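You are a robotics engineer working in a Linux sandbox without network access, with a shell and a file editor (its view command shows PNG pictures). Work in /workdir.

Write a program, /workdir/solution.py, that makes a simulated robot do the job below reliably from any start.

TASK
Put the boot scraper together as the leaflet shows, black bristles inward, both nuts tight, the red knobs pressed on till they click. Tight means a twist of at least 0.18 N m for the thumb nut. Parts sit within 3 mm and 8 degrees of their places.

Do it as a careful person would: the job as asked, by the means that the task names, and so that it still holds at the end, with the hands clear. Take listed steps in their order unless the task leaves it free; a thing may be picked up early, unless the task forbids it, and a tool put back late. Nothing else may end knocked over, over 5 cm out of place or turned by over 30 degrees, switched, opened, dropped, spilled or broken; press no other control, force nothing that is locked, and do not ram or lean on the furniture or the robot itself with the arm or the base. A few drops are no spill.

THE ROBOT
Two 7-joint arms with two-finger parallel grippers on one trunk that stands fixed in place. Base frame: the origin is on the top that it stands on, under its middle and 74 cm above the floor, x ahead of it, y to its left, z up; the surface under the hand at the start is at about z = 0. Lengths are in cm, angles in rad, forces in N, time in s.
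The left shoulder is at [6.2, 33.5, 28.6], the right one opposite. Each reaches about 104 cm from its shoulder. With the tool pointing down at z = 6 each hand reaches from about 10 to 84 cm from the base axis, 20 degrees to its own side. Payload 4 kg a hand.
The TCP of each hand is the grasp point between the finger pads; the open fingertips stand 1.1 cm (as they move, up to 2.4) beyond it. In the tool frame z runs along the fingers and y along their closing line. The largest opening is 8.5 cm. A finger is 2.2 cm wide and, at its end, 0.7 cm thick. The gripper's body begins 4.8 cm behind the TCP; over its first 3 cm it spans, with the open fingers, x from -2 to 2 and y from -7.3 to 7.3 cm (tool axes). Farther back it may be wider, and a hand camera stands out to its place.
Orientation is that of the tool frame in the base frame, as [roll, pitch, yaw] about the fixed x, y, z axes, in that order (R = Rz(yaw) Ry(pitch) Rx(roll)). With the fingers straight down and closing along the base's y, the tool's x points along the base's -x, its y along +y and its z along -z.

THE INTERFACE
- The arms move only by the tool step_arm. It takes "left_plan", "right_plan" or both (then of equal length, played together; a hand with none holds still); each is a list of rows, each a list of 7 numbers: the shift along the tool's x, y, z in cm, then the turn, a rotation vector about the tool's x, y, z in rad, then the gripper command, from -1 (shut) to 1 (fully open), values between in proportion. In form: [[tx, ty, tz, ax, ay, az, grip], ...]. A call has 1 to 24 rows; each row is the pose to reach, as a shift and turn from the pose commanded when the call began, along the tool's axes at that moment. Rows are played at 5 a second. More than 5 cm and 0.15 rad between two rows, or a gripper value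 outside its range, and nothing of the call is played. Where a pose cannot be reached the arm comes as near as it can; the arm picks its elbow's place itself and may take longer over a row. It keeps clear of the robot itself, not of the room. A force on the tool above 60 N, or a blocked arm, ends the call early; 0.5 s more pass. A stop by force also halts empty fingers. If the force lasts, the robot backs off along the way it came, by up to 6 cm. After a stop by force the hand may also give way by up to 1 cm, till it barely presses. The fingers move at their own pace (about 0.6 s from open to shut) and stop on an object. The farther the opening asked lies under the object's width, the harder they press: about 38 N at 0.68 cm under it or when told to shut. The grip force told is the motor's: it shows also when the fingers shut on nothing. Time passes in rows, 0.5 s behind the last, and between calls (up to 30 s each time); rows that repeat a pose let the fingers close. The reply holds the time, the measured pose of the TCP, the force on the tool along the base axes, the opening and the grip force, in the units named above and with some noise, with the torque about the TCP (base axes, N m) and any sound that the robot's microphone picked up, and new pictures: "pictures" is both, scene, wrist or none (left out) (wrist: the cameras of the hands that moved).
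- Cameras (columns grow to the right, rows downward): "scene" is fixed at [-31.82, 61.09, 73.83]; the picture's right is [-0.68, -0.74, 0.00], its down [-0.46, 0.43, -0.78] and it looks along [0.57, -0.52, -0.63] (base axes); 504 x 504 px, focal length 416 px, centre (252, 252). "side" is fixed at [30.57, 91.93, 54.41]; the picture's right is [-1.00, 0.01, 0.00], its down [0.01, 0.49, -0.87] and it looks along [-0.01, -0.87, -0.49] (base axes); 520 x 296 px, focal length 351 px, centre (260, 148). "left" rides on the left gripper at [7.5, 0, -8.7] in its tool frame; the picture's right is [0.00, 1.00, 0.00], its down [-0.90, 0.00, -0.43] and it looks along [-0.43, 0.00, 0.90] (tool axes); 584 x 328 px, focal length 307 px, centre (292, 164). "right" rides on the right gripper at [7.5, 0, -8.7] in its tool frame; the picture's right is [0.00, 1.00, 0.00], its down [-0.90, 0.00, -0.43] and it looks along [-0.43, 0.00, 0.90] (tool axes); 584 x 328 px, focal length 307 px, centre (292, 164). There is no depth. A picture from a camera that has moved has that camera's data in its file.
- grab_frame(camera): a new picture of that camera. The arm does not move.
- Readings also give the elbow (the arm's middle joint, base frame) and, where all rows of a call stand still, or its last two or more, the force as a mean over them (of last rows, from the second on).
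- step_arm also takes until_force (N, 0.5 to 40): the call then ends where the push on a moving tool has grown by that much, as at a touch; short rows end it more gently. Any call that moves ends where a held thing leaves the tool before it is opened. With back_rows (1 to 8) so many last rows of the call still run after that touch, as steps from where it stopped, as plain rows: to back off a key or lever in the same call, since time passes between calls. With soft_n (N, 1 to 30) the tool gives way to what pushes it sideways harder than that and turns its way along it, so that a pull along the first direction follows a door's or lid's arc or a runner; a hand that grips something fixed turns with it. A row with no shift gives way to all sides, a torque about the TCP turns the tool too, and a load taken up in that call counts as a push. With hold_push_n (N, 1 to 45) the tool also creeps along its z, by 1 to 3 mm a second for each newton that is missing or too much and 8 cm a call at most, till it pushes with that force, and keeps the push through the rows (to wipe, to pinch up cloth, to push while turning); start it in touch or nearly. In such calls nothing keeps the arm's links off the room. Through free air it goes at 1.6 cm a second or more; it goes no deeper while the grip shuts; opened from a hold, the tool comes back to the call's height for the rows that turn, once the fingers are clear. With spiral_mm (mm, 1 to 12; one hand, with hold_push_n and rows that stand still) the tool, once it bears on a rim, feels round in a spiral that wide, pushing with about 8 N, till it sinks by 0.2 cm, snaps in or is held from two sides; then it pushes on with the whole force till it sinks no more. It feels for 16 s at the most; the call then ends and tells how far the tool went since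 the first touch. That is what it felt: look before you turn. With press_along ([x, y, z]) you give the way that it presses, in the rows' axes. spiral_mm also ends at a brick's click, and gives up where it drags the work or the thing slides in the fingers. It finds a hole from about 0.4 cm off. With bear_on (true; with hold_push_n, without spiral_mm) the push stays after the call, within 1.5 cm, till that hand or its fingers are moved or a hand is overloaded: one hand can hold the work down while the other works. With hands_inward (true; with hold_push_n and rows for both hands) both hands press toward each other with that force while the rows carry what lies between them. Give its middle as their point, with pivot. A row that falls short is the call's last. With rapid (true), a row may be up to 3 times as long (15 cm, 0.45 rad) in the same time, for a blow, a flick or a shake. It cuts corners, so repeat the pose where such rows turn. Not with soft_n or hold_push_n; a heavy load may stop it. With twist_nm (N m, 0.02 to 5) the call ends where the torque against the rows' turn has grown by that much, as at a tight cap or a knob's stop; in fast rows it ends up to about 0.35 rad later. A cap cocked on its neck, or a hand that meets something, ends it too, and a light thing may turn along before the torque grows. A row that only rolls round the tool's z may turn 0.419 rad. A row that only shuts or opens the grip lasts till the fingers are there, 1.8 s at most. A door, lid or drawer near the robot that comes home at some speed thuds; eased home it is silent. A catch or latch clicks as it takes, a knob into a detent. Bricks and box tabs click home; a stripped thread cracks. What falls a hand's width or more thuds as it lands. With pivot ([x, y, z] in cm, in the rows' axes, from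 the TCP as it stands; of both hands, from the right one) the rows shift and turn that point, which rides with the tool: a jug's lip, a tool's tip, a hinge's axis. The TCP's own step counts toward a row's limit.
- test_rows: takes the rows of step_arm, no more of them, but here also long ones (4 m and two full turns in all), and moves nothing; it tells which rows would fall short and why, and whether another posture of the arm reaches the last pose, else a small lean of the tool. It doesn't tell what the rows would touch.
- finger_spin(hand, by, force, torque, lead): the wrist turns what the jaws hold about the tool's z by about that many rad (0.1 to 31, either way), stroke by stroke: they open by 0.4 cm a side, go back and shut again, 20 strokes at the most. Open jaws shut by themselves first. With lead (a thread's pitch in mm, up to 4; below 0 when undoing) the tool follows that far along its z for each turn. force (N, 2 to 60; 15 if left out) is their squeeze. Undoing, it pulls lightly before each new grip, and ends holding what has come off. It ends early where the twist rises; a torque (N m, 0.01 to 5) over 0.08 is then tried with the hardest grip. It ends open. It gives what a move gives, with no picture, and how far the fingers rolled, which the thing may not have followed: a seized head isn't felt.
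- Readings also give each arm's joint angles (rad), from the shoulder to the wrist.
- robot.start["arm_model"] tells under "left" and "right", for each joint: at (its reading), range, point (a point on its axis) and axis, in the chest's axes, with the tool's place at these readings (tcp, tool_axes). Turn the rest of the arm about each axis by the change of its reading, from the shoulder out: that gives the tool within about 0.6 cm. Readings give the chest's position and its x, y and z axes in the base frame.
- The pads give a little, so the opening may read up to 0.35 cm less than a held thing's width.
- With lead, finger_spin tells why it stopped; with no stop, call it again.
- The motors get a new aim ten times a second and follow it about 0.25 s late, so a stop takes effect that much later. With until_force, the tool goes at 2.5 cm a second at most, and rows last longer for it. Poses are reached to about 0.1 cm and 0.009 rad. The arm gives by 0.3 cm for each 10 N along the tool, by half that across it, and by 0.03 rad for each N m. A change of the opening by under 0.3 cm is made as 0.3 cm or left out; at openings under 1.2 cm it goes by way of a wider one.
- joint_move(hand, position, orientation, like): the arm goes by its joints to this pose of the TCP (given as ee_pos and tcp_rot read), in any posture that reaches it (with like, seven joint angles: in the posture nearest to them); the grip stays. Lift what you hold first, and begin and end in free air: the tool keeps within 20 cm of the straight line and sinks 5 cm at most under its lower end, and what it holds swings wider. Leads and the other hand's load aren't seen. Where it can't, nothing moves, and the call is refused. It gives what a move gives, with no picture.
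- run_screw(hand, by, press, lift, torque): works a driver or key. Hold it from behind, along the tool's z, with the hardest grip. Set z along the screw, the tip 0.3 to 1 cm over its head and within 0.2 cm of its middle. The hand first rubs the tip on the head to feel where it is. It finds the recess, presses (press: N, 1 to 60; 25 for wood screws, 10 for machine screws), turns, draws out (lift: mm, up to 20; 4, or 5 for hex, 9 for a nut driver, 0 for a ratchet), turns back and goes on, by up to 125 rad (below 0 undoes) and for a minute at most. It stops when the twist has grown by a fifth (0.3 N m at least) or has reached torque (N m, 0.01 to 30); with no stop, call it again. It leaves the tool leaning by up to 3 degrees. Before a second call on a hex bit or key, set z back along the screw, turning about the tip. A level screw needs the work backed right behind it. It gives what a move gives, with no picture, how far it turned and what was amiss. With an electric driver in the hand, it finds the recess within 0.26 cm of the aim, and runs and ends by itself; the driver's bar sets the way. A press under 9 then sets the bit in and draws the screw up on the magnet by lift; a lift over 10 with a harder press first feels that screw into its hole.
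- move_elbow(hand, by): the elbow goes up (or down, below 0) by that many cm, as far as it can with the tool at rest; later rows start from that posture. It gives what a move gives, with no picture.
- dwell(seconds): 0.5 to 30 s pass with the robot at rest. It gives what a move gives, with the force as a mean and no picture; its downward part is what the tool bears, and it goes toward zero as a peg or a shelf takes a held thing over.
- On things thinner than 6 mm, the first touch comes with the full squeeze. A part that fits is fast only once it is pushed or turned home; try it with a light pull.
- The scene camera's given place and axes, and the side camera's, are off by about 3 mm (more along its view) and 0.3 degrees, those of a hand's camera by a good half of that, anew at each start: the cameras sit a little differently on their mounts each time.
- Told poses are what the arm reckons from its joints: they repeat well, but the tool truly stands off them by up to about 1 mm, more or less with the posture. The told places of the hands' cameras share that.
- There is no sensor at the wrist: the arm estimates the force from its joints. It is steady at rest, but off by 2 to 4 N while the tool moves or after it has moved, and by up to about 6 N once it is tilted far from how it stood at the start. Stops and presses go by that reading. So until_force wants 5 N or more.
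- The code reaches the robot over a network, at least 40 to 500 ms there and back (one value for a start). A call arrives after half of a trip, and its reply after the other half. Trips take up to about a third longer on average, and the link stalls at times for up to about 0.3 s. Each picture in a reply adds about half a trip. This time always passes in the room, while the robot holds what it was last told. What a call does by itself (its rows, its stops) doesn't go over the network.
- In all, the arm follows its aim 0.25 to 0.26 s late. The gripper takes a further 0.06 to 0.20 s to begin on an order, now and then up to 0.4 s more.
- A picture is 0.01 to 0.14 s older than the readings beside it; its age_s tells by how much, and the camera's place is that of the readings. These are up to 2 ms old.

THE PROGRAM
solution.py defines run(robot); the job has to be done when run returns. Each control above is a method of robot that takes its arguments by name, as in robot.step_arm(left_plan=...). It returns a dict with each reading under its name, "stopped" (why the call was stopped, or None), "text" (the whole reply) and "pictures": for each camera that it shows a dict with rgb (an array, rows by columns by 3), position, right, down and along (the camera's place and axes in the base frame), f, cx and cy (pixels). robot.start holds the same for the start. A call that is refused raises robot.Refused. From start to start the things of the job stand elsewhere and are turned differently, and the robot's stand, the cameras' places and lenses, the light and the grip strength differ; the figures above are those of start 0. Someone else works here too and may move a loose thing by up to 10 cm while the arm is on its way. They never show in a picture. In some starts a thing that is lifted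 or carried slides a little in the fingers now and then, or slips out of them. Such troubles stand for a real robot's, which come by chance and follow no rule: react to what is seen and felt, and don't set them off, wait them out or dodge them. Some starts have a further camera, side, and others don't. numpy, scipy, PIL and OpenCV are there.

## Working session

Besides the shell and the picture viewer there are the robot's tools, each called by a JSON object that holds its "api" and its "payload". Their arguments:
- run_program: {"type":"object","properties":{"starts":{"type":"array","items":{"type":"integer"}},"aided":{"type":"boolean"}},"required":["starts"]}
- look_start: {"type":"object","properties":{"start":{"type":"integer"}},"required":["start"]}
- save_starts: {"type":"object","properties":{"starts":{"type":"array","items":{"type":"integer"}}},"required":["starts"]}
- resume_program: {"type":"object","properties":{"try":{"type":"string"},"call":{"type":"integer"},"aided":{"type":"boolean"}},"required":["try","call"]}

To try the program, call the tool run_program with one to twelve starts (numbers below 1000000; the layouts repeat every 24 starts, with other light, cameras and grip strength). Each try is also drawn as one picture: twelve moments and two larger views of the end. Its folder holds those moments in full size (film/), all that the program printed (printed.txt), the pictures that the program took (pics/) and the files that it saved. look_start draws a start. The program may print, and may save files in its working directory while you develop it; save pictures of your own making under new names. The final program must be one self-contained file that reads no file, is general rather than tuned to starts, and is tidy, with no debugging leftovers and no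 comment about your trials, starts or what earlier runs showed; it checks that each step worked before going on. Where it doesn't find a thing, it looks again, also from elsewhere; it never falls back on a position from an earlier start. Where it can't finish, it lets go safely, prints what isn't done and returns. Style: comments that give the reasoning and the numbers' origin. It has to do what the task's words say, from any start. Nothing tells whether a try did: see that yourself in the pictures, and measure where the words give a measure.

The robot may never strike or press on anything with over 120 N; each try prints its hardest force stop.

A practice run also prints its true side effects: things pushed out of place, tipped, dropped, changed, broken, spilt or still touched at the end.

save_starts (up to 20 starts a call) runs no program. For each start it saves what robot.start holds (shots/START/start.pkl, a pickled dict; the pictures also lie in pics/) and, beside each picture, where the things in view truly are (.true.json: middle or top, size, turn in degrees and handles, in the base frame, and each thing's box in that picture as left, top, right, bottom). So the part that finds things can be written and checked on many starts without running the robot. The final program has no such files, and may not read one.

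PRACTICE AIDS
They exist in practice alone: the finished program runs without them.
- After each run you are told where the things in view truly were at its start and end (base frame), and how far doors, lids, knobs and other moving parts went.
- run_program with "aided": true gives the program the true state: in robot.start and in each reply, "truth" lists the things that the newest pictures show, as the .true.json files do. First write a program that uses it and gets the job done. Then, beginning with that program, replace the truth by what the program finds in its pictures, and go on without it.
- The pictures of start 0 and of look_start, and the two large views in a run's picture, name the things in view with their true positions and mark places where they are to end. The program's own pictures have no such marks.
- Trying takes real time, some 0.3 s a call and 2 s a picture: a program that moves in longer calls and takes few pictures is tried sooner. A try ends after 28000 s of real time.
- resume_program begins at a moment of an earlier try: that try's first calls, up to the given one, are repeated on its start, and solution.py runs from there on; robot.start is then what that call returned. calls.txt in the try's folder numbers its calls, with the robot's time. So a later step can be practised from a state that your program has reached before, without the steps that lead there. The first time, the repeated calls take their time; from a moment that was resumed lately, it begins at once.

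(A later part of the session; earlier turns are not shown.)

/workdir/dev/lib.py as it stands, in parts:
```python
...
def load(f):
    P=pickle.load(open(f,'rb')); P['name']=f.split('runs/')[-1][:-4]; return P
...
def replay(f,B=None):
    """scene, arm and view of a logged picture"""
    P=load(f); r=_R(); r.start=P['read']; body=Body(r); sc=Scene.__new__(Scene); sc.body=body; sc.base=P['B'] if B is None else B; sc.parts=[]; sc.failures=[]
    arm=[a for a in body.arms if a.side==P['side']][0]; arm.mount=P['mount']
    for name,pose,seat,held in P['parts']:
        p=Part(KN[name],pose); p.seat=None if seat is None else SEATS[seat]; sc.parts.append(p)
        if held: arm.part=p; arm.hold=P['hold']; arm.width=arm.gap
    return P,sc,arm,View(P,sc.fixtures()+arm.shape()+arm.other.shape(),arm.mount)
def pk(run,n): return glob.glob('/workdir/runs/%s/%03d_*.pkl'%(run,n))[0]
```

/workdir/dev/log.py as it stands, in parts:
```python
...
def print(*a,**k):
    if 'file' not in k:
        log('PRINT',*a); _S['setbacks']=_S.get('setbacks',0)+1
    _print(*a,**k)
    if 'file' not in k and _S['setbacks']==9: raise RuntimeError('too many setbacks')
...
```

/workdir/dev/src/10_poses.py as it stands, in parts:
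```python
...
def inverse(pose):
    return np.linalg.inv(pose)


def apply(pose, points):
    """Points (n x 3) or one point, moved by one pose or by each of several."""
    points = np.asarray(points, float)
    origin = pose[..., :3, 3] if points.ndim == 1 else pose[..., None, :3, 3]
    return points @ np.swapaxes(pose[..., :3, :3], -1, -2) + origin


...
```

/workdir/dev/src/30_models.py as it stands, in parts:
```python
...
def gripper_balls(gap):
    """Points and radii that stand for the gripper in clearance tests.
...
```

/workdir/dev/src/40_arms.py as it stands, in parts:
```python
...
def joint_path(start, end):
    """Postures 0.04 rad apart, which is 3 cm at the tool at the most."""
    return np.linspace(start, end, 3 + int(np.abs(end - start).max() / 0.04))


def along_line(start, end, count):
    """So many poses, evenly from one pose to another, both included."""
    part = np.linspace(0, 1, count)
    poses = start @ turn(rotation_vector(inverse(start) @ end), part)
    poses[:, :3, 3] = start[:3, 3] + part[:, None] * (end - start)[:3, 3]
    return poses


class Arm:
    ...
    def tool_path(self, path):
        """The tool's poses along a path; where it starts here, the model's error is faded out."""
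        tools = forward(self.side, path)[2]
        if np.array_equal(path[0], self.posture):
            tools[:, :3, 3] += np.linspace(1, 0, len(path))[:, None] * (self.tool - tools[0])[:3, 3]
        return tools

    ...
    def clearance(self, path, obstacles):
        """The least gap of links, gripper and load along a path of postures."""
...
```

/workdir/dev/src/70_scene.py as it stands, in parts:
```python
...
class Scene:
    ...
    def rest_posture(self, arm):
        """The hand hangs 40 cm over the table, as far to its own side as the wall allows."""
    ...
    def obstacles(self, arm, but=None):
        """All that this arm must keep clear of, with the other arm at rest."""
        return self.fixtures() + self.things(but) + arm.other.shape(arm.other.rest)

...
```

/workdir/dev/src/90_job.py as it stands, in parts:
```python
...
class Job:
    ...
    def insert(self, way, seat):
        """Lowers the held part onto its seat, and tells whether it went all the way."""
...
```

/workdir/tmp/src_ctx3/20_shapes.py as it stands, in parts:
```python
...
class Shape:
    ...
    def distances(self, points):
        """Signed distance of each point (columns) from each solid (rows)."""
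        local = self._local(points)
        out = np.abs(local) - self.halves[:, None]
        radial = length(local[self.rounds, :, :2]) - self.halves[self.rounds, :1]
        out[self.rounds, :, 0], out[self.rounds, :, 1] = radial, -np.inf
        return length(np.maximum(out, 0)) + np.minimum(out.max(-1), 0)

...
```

View /workdir/runs/016_start22/film.png

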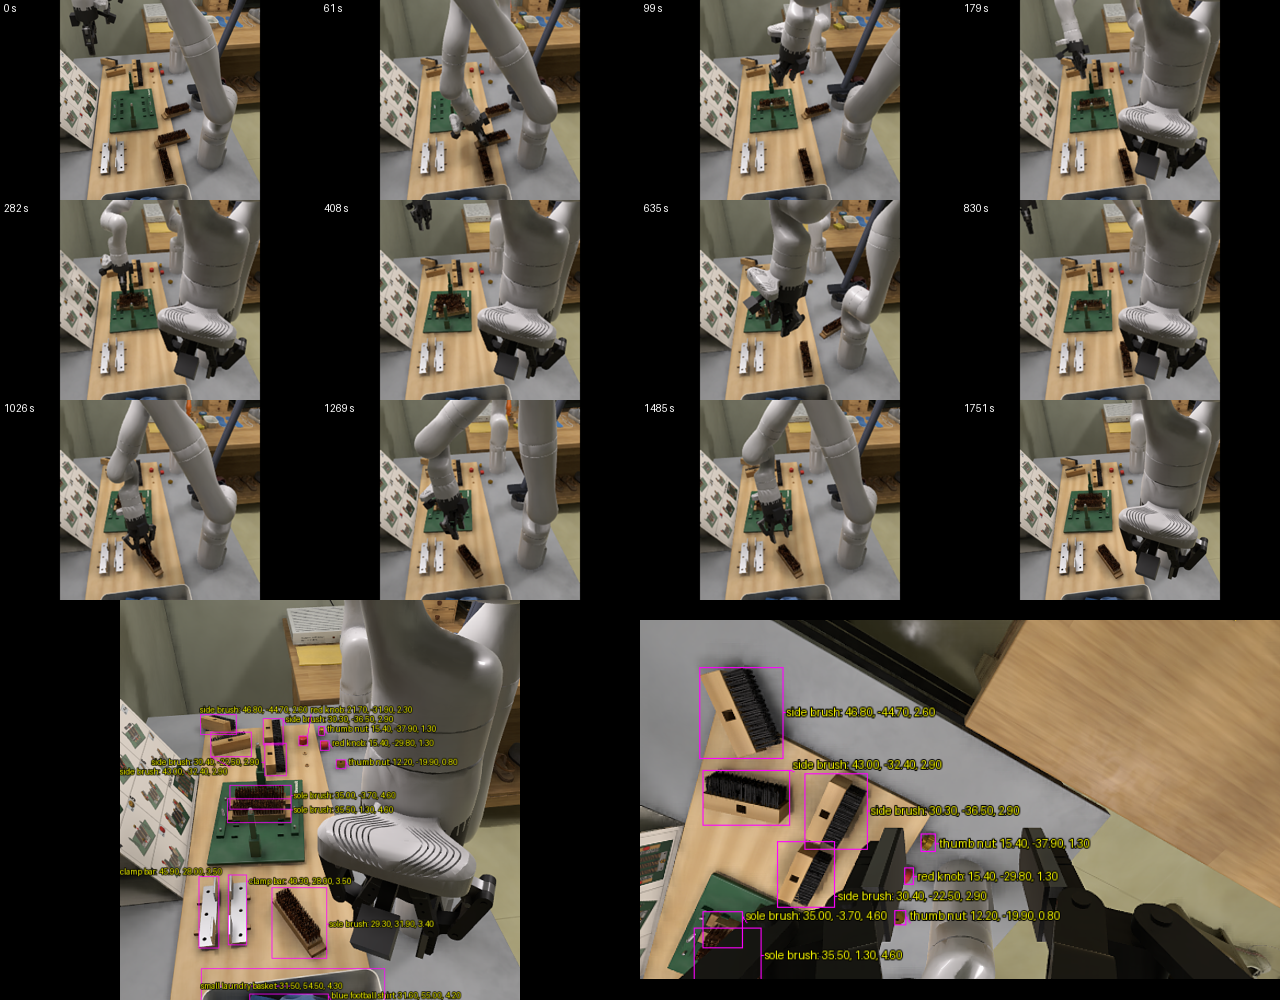

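```bash
cd /workdir && awk '$1>=284 && $1<=311' runs/016_start22/log.txt | cut -c1-200; python3 - <<'E'
import sys; sys.path.insert(0,'/workdir/dev')
from lib import *
fs=sorted(glob.glob('runs/016_start22/*.pkl'))
last=None
for f in fs:
    P=load(f)
    T=[(t['name'][-5:],t['centre'],t['yaw']) for t in P['truth'] if 'scraper b' in t['name'] or (t['name']=='sole brush' and abs(t['centre'][2]-4.6)<.15 and abs(t['centre'][1]-1)<1)]
    if T and T!=last: print(P['name'][12:],P['read']['time'],T); last=T
E
```

```text
 284.3       joint r 0 {'dq': 0.01} [30.58  0.01 15.42] F [-0.5 -1.1  1.7] Mz -0.12 gap 3.85 
 284.3     view 044_confirm
 284.3    base_in -> [-0.11 -0.13 -0.01  0.11 -0.24 -0.01] cpu 0.1
 284.3    confirm [ 0.04 -0.02  0.02 -0.9   0.06  0.56] True 2
 284.3    confirm -> True sole brush err [ 0.07  0.17 -0.  ] tilt 0/0 cpu 0.3
 284.3 examine sole brush at [-20.7   5.2   3. ] tilt 6
 286.7       joint r 0 {'dq': 0.02} [11.39 10.39 17.18] F [ 0.3 -0.9  0.3] Mz 0.0 gap 3.85 
 286.7     view 045_examine
 289.2       joint r 0 {'dq': 0.01} [17.03  6.4  17.47] F [-0.5 -0.4  0.4] Mz -0.05 gap 3.85 
 289.2     view 046_examine
 289.2    examine -> sole brush at [-20.5   5.1   3. ] tilt 6 err [0.05 0.01 0.06] tilt 6/6 cpu 0.8
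 289.2 take sole brush right slant 6 open +1.4 hold [-3.    0.    2.97]
 291.5       step_ r 2 {} [17.    6.41 17.45] F [-0.5 -0.4  0.5] Mz -0.03 gap 4.51 
 293.3       joint r 0 {'dq': 0.01} [15.6   7.27 11.09] F [0.2 0.3 0.6] Mz 0.12 gap 4.51 
 293.3     view 047_take
 296.2       step_ r 2 {'until_force': 12} [16.07  7.41  6.7 ] F [-0.4 -0.1  0.9] Mz 0.2 gap 4.51 
 297.8       step_ r 5 {'until_force': 12} [16.39  7.34  4.19] F [-0.6 -0.3  1.4] Mz 0.06 gap 4.51 
 299.7       step_ r 2 {} [16.4   7.37  4.23] F [-0.6  0.   0.7] Mz 0.12 gap 3.18 
 301.1       step_ r 3 {'until_force': 15} [16.38  7.46  6.01] F [-0.2  0.   1.7] Mz 0.01 gap 3.18 
 304.5       step_ r 9 {'until_force': 15} [15.61  7.37 12.94] F [ 0.6  0.1 -0.7] Mz 0.01 gap 3.18 
 304.5     view 048_hand
 304.5    hand: ev 1471/1479 edges 0.80 of 881 key 1.7 shows True slid by [ 0.04  0.01 -0.19] [ 0.   -1.11 -0.12]
 304.5    in hand moved [-0.15 -0.   -0.04] [ 0.14 -0.26 -0.33] err [-0.03 -0.02  0.15] tilt 7/7
 307.1       joint r 0 {'dq': 0.02} [37.39  6.18  8.49] F [0.1 0.3 0.2] Mz 0.22 gap 3.18 
 307.1 insert seat 2 right slant 0 open +0.6
 307.1     view 049_hand
 307.1    hand: ev 1412/1528 edges 0.51 of 887 key 1.4 shows False slid by [-0.17  0.02 -0.19] [ 0.27 -1.34 -0.15]
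 307.1    in hand moved [0.17 0.01 0.  ] [0.16 0.23 0.11] err [0.22 0.08 0.02] tilt 0/0
 307.1    base_in -> [ 0.02  0.18 -0.07  0.09 -0.02 -1.5 ] cpu 0.0
 309.1       step_ r 1 {'until_force': 12} [37.18  6.23  7.15] F [-1.5  0.8  1.9] Mz 0.2 gap 3.18 
 309.1     view 050_hand
 309.1    hand: ev 1527/1528 edges 0.76 of 882 key 1.7 shows True slid by [ 0.02  0.01 -0.1 ] [ 0.13 -0.7  -0.06]
 309.1    in hand moved [-0.14 -0.    0.02] [-0.09 -0.28 -0.11] err [0.05 0.01 0.1 ] tilt 1/1
 309.1    base_in -> [ 0.02  0.16 -0.03 -0.18 -0.07 -1.27] cpu 0.0
 310.4       step_ r 1 {'until_force': 12} [37.4   6.32  6.73] F [-1.4 -1.1  4.2] Mz 0.26 gap 3.18 
001_survey 10.8 [(' base', [34.0, 1.0, 8.3], -90.0)]
002_survey 12.6 [(' base', [34.0, 1.0, 8.3], -90.0), ('board', [34.0, 1.0, 1.0], -90.0)]
016_survey 96.7 [(' base', [34.0, 1.0, 8.3], -90.0)]
017_survey 98.8 [(' base', [34.0, 1.0, 8.3], -90.0), ('board', [34.0, 1.0, 1.0], -90.0)]
027_survey 163.2 [(' base', [34.0, 1.0, 8.3], -90.0)]
029_examine 179.4 [(' base', [34.0, 1.0, 8.3], -90.0), ('board', [34.0, 1.0, 1.0], -90.0)]
035_fit 214.5 [('brush', [34.1, 1.0, 4.6], 90.0), (' base', [34.0, 1.0, 8.3], -90.0), ('board', [34.0, 1.0, 1.0], -90.0)]
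037_examine 228.7 [('brush', [34.1, 1.0, 4.6], 90.0), (' base', [34.0, 1.0, 8.3], -90.0)]
041_hand 270.6 [('brush', [34.1, 1.0, 4.6], 90.0), (' base', [34.0, 1.0, 8.3], -90.0), ('board', [34.0, 1.0, 1.0], -90.0)]
049_hand 307.1 [('brush', [35.7, 1.5, 4.6], 85.0), (' base', [35.7, 1.5, 8.3], -95.0), ('board', [34.4, 1.0, 1.0], -90.0)]
051_hand 365.1 [('brush', [35.7, 1.4, 4.6], 85.0), (' base', [35.6, 1.5, 8.3], -95.0), ('board', [34.4, 1.0, 1.0], -90.0)]
054_confirm 378.7 [('brush', [35.7, 1.4, 4.6], 85.0), (' base', [35.7, 1.5, 8.3], -95.0), ('board', [34.4, 1.0, 1.0], -90.0)]
062_survey 412.4 [('brush', [35.7, 1.4, 4.6], 85.0)]
063_survey 414.2 [('brush', [35.7, 1.4, 4.6], 85.0), (' base', [35.7, 1.5, 8.3], -95.0), ('board', [34.4, 1.0, 1.0], -90.0)]
066_survey 431.9 [('brush', [35.7, 1.4, 4.6], 85.0)]
067_examine 444.2 [('brush', [35.7, 1.4, 4.6], 85.0), (' base', [35.7, 1.5, 8.3], -95.0), ('board', [34.4, 1.0, 1.0], -90.0)]
070_survey 473.9 [('brush', [35.7, 1.4, 4.6], 85.0)]
071_survey 475.7 [('brush', [35.7, 1.4, 4.6], 85.0), (' base', [35.7, 1.5, 8.3], -95.0)]
072_survey 479.7 [('brush', [35.7, 1.4, 4.6], 85.0), (' base', [35.7, 1.5, 8.3], -95.0), ('board', [34.4, 1.0, 1.0], -90.0)]
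074_survey 490.0 [('brush', [35.7, 1.4, 4.6], 85.0)]
075_examine 501.7 [('brush', [35.7, 1.4, 4.6], 85.0), (' base', [35.7, 1.5, 8.3], -95.0), ('board', [34.4, 1.0, 1.0], -90.0)]
082_hand 571.4 [(' base', [35.7, 1.5, 8.3], -95.0), ('board', [34.4, 1.0, 1.0], -90.0)]
086_hand 615.1 [(' base', [35.5, 1.3, 8.3], -95.0), ('board', [34.4, 1.0, 1.0], -90.0)]
088_survey 637.1 [(' base', [35.5, 1.3, 8.3], -95.0)]
089_survey 639.5 [(' base', [35.5, 1.3, 8.3], -95.0), ('board', [34.4, 1.0, 1.0], -90.0)]
094_survey 668.8 [(' base', [35.5, 1.3, 8.3], -95.0)]
095_examine 685.6 [(' base', [35.5, 1.3, 8.3], -95.0), ('board', [34.4, 1.0, 1.0], -90.0)]
101_fit 722.7 [('brush', [35.4, 1.3, 4.6], 85.0), (' base', [35.5, 1.3, 8.3], -95.0), ('board', [34.4, 1.0, 1.0], -90.0)]
104_examine 736.3 [('brush', [35.4, 1.3, 4.6], 85.0), ('board', [34.4, 1.0, 1.0], -90.0), (' base', [35.5, 1.3, 8.3], -95.0)]
106_confirm 748.7 [('brush', [35.4, 1.3, 4.6], 85.0), (' base', [35.5, 1.3, 8.3], -95.0), ('board', [34.4, 1.0, 1.0], -90.0)]
108_survey 760.8 [('brush', [35.4, 1.3, 4.6], 85.0)]
109_survey 762.6 [('brush', [35.4, 1.3, 4.6], 85.0), (' base', [35.5, 1.3, 8.3], -95.0), ('board', [34.4, 1.0, 1.0], -90.0)]
112_survey 776.2 [('brush', [35.4, 1.3, 4.6], 85.0)]
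115_survey 793.9 [('brush', [35.4, 1.3, 4.6], 85.0), (' base', [35.5, 1.3, 8.3], -95.0)]
120_hand 855.5 [('brush', [35.4, 1.3, 4.6], 85.0), (' base', [35.5, 1.3, 8.3], -95.0), ('board', [34.4, 1.0, 1.0], -90.0)]
122_fit 867.1 [('brush', [35.5, 1.3, 4.6], 85.0), (' base', [35.5, 1.3, 8.3], -95.0), ('board', [34.4, 1.0, 1.0], -90.0)]
125_examine 875.9 [('brush', [35.5, 1.3, 4.6], 85.0), ('board', [34.4, 1.0, 1.0], -90.0), (' base', [35.5, 1.3, 8.3], -95.0)]
128_examine 927.2 [('brush', [35.5, 1.3, 4.6], 85.0), (' base', [35.5, 1.3, 8.3], -95.0)]
130_take 940.8 [('brush', [35.5, 1.3, 4.6], 85.0), (' base', [35.5, 1.3, 8.3], -95.0), ('board', [34.4, 1.0, 1.0], -90.0)]
132_examine 965.0 [('brush', [35.5, 1.3, 4.6], 85.0), (' base', [35.5, 1.3, 8.3], -95.0)]
134_take 977.9 [('brush', [35.5, 1.3, 4.6], 85.0), (' base', [35.5, 1.3, 8.3], -95.0), ('board', [34.4, 1.0, 1.0], -90.0)]
136_examine 999.5 [('brush', [35.5, 1.3, 4.6], 85.0), (' base', [35.5, 1.3, 8.3], -95.0)]
138_take 1012.0 [('brush', [35.5, 1.3, 4.6], 85.0), (' base', [35.5, 1.3, 8.3], -95.0), ('board', [34.4, 1.0, 1.0], -90.0)]
140_examine 1033.8 [('brush', [35.5, 1.3, 4.6], 85.0), (' base', [35.5, 1.3, 8.3], -95.0)]
142_take 1045.7 [('brush', [35.5, 1.3, 4.6], 85.0), (' base', [35.5, 1.3, 8.3], -95.0), ('board', [34.4, 1.0, 1.0], -90.0)]
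144_examine 1067.7 [('brush', [35.5, 1.3, 4.6], 85.0), (' base', [35.5, 1.3, 8.3], -95.0)]
146_take 1079.5 [('brush', [35.5, 1.3, 4.6], 85.0), (' base', [35.5, 1.3, 8.3], -95.0), ('board', [34.4, 1.0, 1.0], -90.0)]
148_examine 1101.1 [('brush', [35.5, 1.3, 4.6], 85.0), (' base', [35.5, 1.3, 8.3], -95.0)]
150_take 1113.0 [('brush', [35.5, 1.3, 4.6], 85.0), (' base', [35.5, 1.3, 8.3], -95.0), ('board', [34.4, 1.0, 1.0], -90.0)]
152_examine 1134.8 [('brush', [35.5, 1.3, 4.6], 85.0), (' base', [35.5, 1.3, 8.3], -95.0)]
154_take 1146.5 [('brush', [35.5, 1.3, 4.6], 85.0), (' base', [35.5, 1.3, 8.3], -95.0), ('board', [34.4, 1.0, 1.0], -90.0)]
156_examine 1168.3 [('brush', [35.5, 1.3, 4.6], 85.0), (' base', [35.5, 1.3, 8.3], -95.0)]
158_take 1180.0 [('brush', [35.5, 1.3, 4.6], 85.0), (' base', [35.5, 1.3, 8.3], -95.0), ('board', [34.4, 1.0, 1.0], -90.0)]
160_examine 1201.5 [('brush', [35.5, 1.3, 4.6], 85.0), (' base', [35.5, 1.3, 8.3], -95.0)]
162_take 1213.2 [('brush', [35.5, 1.3, 4.6], 85.0), (' base', [35.5, 1.3, 8.3], -95.0), ('board', [34.4, 1.0, 1.0], -90.0)]
164_examine 1235.5 [('brush', [35.5, 1.3, 4.6], 85.0), (' base', [35.5, 1.3, 8.3], -95.0)]
166_take 1247.3 [('brush', [35.5, 1.3, 4.6], 85.0), (' base', [35.5, 1.3, 8.3], -95.0), ('board', [34.4, 1.0, 1.0], -90.0)]
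168_examine 1269.5 [('brush', [35.5, 1.3, 4.6], 85.0), (' base', [35.5, 1.3, 8.3], -95.0)]
170_take 1281.3 [('brush', [35.5, 1.3, 4.6], 85.0), (' base', [35.5, 1.3, 8.3], -95.0), ('board', [34.4, 1.0, 1.0], -90.0)]
172_examine 1303.1 [('brush', [35.5, 1.3, 4.6], 85.0), (' base', [35.5, 1.3, 8.3], -95.0)]
174_take 1314.9 [('brush', [35.5, 1.3, 4.6], 85.0), (' base', [35.5, 1.3, 8.3], -95.0), ('board', [34.4, 1.0, 1.0], -90.0)]
176_examine 1336.8 [('brush', [35.5, 1.3, 4.6], 85.0), (' base', [35.5, 1.3, 8.3], -95.0)]
178_take 1348.9 [('brush', [35.5, 1.3, 4.6], 85.0), (' base', [35.5, 1.3, 8.3], -95.0), ('board', [34.4, 1.0, 1.0], -90.0)]
180_examine 1370.7 [('brush', [35.5, 1.3, 4.6], 85.0), (' base', [35.5, 1.3, 8.3], -95.0)]
182_take 1382.6 [('brush', [35.5, 1.3, 4.6], 85.0), (' base', [35.5, 1.3, 8.3], -95.0), ('board', [34.4, 1.0, 1.0], -90.0)]
184_examine 1404.5 [('brush', [35.5, 1.3, 4.6], 85.0), (' base', [35.5, 1.3, 8.3], -95.0)]
186_take 1416.8 [('brush', [35.5, 1.3, 4.6], 85.0), (' base', [35.5, 1.3, 8.3], -95.0), ('board', [34.4, 1.0, 1.0], -90.0)]
188_examine 1438.7 [('brush', [35.5, 1.3, 4.6], 85.0), (' base', [35.5, 1.3, 8.3], -95.0)]
190_take 1450.5 [('brush', [35.5, 1.3, 4.6], 85.0), (' base', [35.5, 1.3, 8.3], -95.0), ('board', [34.4, 1.0, 1.0], -90.0)]
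192_examine 1472.5 [('brush', [35.5, 1.3, 4.6], 85.0), (' base', [35.5, 1.3, 8.3], -95.0)]
194_take 1484.7 [('brush', [35.5, 1.3, 4.6], 85.0), (' base', [35.5, 1.3, 8.3], -95.0), ('board', [34.4, 1.0, 1.0], -90.0)]
196_examine 1506.9 [('brush', [35.5, 1.3, 4.6], 85.0), (' base', [35.5, 1.3, 8.3], -95.0)]
198_take 1519.0 [('brush', [35.5, 1.3, 4.6], 85.0), (' base', [35.5, 1.3, 8.3], -95.0), ('board', [34.4, 1.0, 1.0], -90.0)]
200_examine 1541.0 [('brush', [35.5, 1.3, 4.6], 85.0), (' base', [35.5, 1.3, 8.3], -95.0)]
202_take 1553.7 [('brush', [35.5, 1.3, 4.6], 85.0), (' base', [35.5, 1.3, 8.3], -95.0), ('board', [34.4, 1.0, 1.0], -90.0)]
204_examine 1575.5 [('brush', [35.5, 1.3, 4.6], 85.0), (' base', [35.5, 1.3, 8.3], -95.0)]
206_take 1587.6 [('brush', [35.5, 1.3, 4.6], 85.0), (' base', [35.5, 1.3, 8.3], -95.0), ('board', [34.4, 1.0, 1.0], -90.0)]
208_examine 1609.8 [('brush', [35.5, 1.3, 4.6], 85.0), (' base', [35.5, 1.3, 8.3], -95.0)]
210_take 1621.8 [('brush', [35.5, 1.3, 4.6], 85.0), (' base', [35.5, 1.3, 8.3], -95.0), ('board', [34.4, 1.0, 1.0], -90.0)]
212_examine 1643.3 [('brush', [35.5, 1.3, 4.6], 85.0), (' base', [35.5, 1.3, 8.3], -95.0)]
214_take 1656.4 [('brush', [35.5, 1.3, 4.6], 85.0), (' base', [35.5, 1.3, 8.3], -95.0), ('board', [34.4, 1.0, 1.0], -90.0)]
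216_examine 1678.1 [('brush', [35.5, 1.3, 4.6], 85.0), (' base', [35.5, 1.3, 8.3], -95.0)]
218_take 1691.0 [('brush', [35.5, 1.3, 4.6], 85.0), (' base', [35.5, 1.3, 8.3], -95.0), ('board', [34.4, 1.0, 1.0], -90.0)]
220_examine 1712.9 [('brush', [35.5, 1.3, 4.6], 85.0), (' base', [35.5, 1.3, 8.3], -95.0)]
222_take 1725.8 [('brush', [35.5, 1.3, 4.6], 85.0), (' base', [35.5, 1.3, 8.3], -95.0), ('board', [34.4, 1.0, 1.0], -90.0)]
```

```bash
cd /workdir && cat > tmp/q3.py <<'E'
import sys; sys.path.insert(0,'/workdir/dev')
from lib import *
np.set_printoptions(precision=2)
P,sc,arm,v=replay(pk('016_start22',48)); Q=load(pk('016_start22',49))
for a in sc.body.arms: a.rest=sc.rest_posture(a)
q1=np.array(Q['read']['right_joint angles']); q0=arm.posture; print(q0,q1,q1-q0)
ob=sc.obstacles(arm,arm.part)
path=joint_path(q0,q1); tools=arm.tool_path(path)
pts,rad=gripper_balls(3.2); load_=apply(inverse(arm.hold),arm.part.kind.points)
print('ends',arm.clearance(q0[None],ob),arm.clearance(q1[None],ob),'path',arm.clearance(path,ob))
def rep(tools):
    for T in tools:
        out=[]
        for p,r in((pts,rad),(load_,0)):
            d=ob.distances(apply(T,p))-r; k,i=np.unravel_index(d.argmin(),d.shape); out.append('%.2f %s vs %s'%(d.min(),p[i].round(1),apply(inverse(sc.base),ob.poses[k,:3,3]).round(1)))
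        print(T[:3,3],' | '.join(out))
rep(tools); print(); rep(along_line(tools[0],tools[-1],12))
print(Q['read']['text'][:600])
E
python3 tmp/q3.py; ls runs/016_start22/film | head -20
```

```text
[ 1.42  0.47  0.    1.9   0.16  0.77 -1.18] [ 0.91  0.7   0.02  1.62 -0.01  0.83 -0.89] [-0.51  0.23  0.02 -0.28 -0.18  0.06  0.29]
ends -0.4347159394279654 0.6944371556747669 path -0.4347159394279654
[15.61  7.37 12.94] 7.13 [-1.8  1.7 -2.3] vs [-36.1  -1.2  10.3] | -0.43 [-10.4   1.6   2.6] vs [-36.1  -1.2  10.3]
[17.02  7.66 12.67] 8.32 [-1.8  1.7 -2.3] vs [-36.1  -1.2  10.3] | 0.09 [-10.4   1.6   3. ] vs [-36.1  -1.2  10.3]
[18.46  7.9  12.4 ] 8.02 [1.1 2.3 2.3] vs [-8.4  5.5  3.8] | 1.17 [-10.4   1.6   2.1] vs [-36.1  -1.2  10.3]
[19.93  8.09 12.12] 6.96 [1.1 2.3 2.3] vs [-8.4  5.5  3.8] | 2.55 [-10.4   1.6   2.1] vs [-36.1  -1.2  10.3]
[21.42  8.22 11.83] 6.03 [1.1 2.3 2.3] vs [-8.4  5.5  3.8] | 3.96 [-10.4   1.6   2.1] vs [-36.1  -1.2  10.3]
[22.95  8.3  11.53] 5.00 [ 9.8 -1.8 -8.2] vs [ 0.  12.2 14.8] | 4.65 [1.5 1.6 3. ] vs [-8.4  5.5  3.8]
[24.5   8.31 11.23] 4.19 [ 9.8 -1.8 -8.2] vs [ 0.  12.2 14.8] | 4.22 [0.3 1.6 3. ] vs [-8.4  5.5  3.8]
[26.07  8.27 10.91] 3.86 [ 9.8 -1.8 -8.2] vs [ 0.  12.2 14.8] | 3.35 [ 4.4 -1.6  3. ] vs [ 0.  12.2  4.9]
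[27.66  8.16 10.59] 3.52 [-0.3  3.   1.7] vs [0.  0.  5.5] | 2.31 [ 4.4 -1.6  3. ] vs [ 0.  12.2  4.9]
[29.26  7.98 10.26] 3.07 [-0.8  3.   1.7] vs [0.  0.  5.5] | 2.26 [ 4.4 -1.6  3. ] vs [ 0.  12.2  4.9]
[30.88  7.74  9.92] 1.64 [ 1.5 -4.6 -2.3] vs [ 0.  12.2 10.9] | 2.60 [ 4.4 -1.6  2.5] vs [ 0.  12.2  4.9]
[32.51  7.44  9.58] -0.02 [ 1.5 -5.1 -3.7] vs [ 0.  12.2 10.9] | 2.29 [-6.9  0.   3. ] vs [-8.4  5.5  3.8]
[34.14  7.06  9.23] -0.06 [ 0.  -5.6 -5. ] vs [ 0.  12.2 10.9] | 1.95 [-8.6  0.   3. ] vs [-8.4  5.5  3.8]
[35.78  6.62  8.87] 0.13 [-1.5 -6.1 -6.3] vs [ 0.  12.2 14.8] | 1.62 [-10.4  -0.5   3. ] vs [-8.4  5.5  3.8]
[37.42  6.11  8.51] 0.69 [0.8 3.  1.7] vs [0.  0.  5.5] | 1.51 [ 4.4 -0.5  3. ] vs [8.4 5.5 3.8]

[15.61  7.37 12.94] 7.13 [-1.8  1.7 -2.3] vs [-36.1  -1.2  10.3] | -0.43 [-10.4   1.6   2.6] vs [-36.1  -1.2  10.3]
[17.59  7.26 12.54] 8.66 [-1.8  1.7 -2.3] vs [-36.1  -1.2  10.3] | 0.27 [-10.4   1.6   2.1] vs [-36.1  -1.2  10.3]
[19.58  7.14 12.13] 7.25 [1.1 1.6 2.3] vs [-8.4  5.5  3.8] | 1.97 [-10.4   1.1   2.1] vs [-36.1  -1.2  10.3]
[21.56  7.03 11.73] 5.97 [1.1 1.6 2.3] vs [-8.4  5.5  3.8] | 3.80 [-10.4   0.5   2.1] vs [-36.1  -1.2  10.3]
[23.54  6.91 11.33] 4.66 [1.1 2.3 2.3] vs [0.  0.  5.5] | 4.24 [3.3 1.6 3. ] vs [0.  0.  5.5]
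[25.53  6.8  10.93] 3.27 [1.1 2.3 2.3] vs [0.  0.  5.5] | 3.46 [2.1 1.6 3. ] vs [0.  0.  5.5]
[27.51  6.68 10.52] 2.50 [0.4 2.3 2.3] vs [0.  0.  5.5] | 2.82 [0.3 1.6 3. ] vs [0.  0.  5.5]
[29.49  6.57 10.12] 1.96 [-1.1  2.3  2.3] vs [0.  0.  5.5] | 2.36 [-1.5  1.6  3. ] vs [0.  0.  5.5]
[31.47  6.45  9.72] 1.36 [ 1.5 -5.6 -5. ] vs [ 0.  12.2 10.9] | 2.09 [-3.3  1.6  3. ] vs [0.  0.  5.5]
[33.46  6.34  9.31] 0.38 [ 1.5 -6.1 -6.3] vs [ 0.  12.2 14.8] | 1.97 [-5.1  1.6  3. ] vs [0.  0.  5.5]
[35.44  6.22  8.91] 0.66 [-1.5 -6.1 -6.3] vs [ 0.  12.2 14.8] | 1.63 [-9.8 -1.1  3. ] vs [-8.4  5.5  3.8]
[37.42  6.11  8.51] 0.69 [0.8 3.  1.7] vs [0.  0.  5.5] | 1.51 [ 4.4 -0.5  3. ] vs [8.4 5.5 3.8]
time: 307.1
left_ee_pos: [22.06, 60.73, 40.01]
left_tcp_rot: [-3.14, 0.002, 1.047]
left_ft_force: [-0.9, -2.1, 1.7]
left_moment: [0.32, -0.35, 0.2]
left_finger_gap: 4.13
left_finger_force: 0.0
left_joint angles: [-0.883, 0.012, 0.168, 1.55, 0.0, 1.583, 0.005]
left_elbow: [6.03, 33.8, 70.71]
right_ee_pos: [37.39, 6.18, 8.49]
right_tcp_rot: [3.136, -0.003, -0.005]
right_ft_force: [0.1, 0.3, 0.2]
right_moment: [-0.11, -0.18, 0.22]
right_finger_gap: 3.18
right_finger_force: 41.3
right_joint angles: [0.913, 0.7, 0.024, 1.616, -0.012, 0.827, -0.89]
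right_elbow: [22.99, -11.89, 60.79]
chest position:
00_0s.png
01_61s.png
02_99s.png
03_179s.png
04_282s.png
05_408s.png
06_635s.png
07_830s.png
08_1026s.png
09_1269s.png
10_1485s.png
11_1751s.png
```

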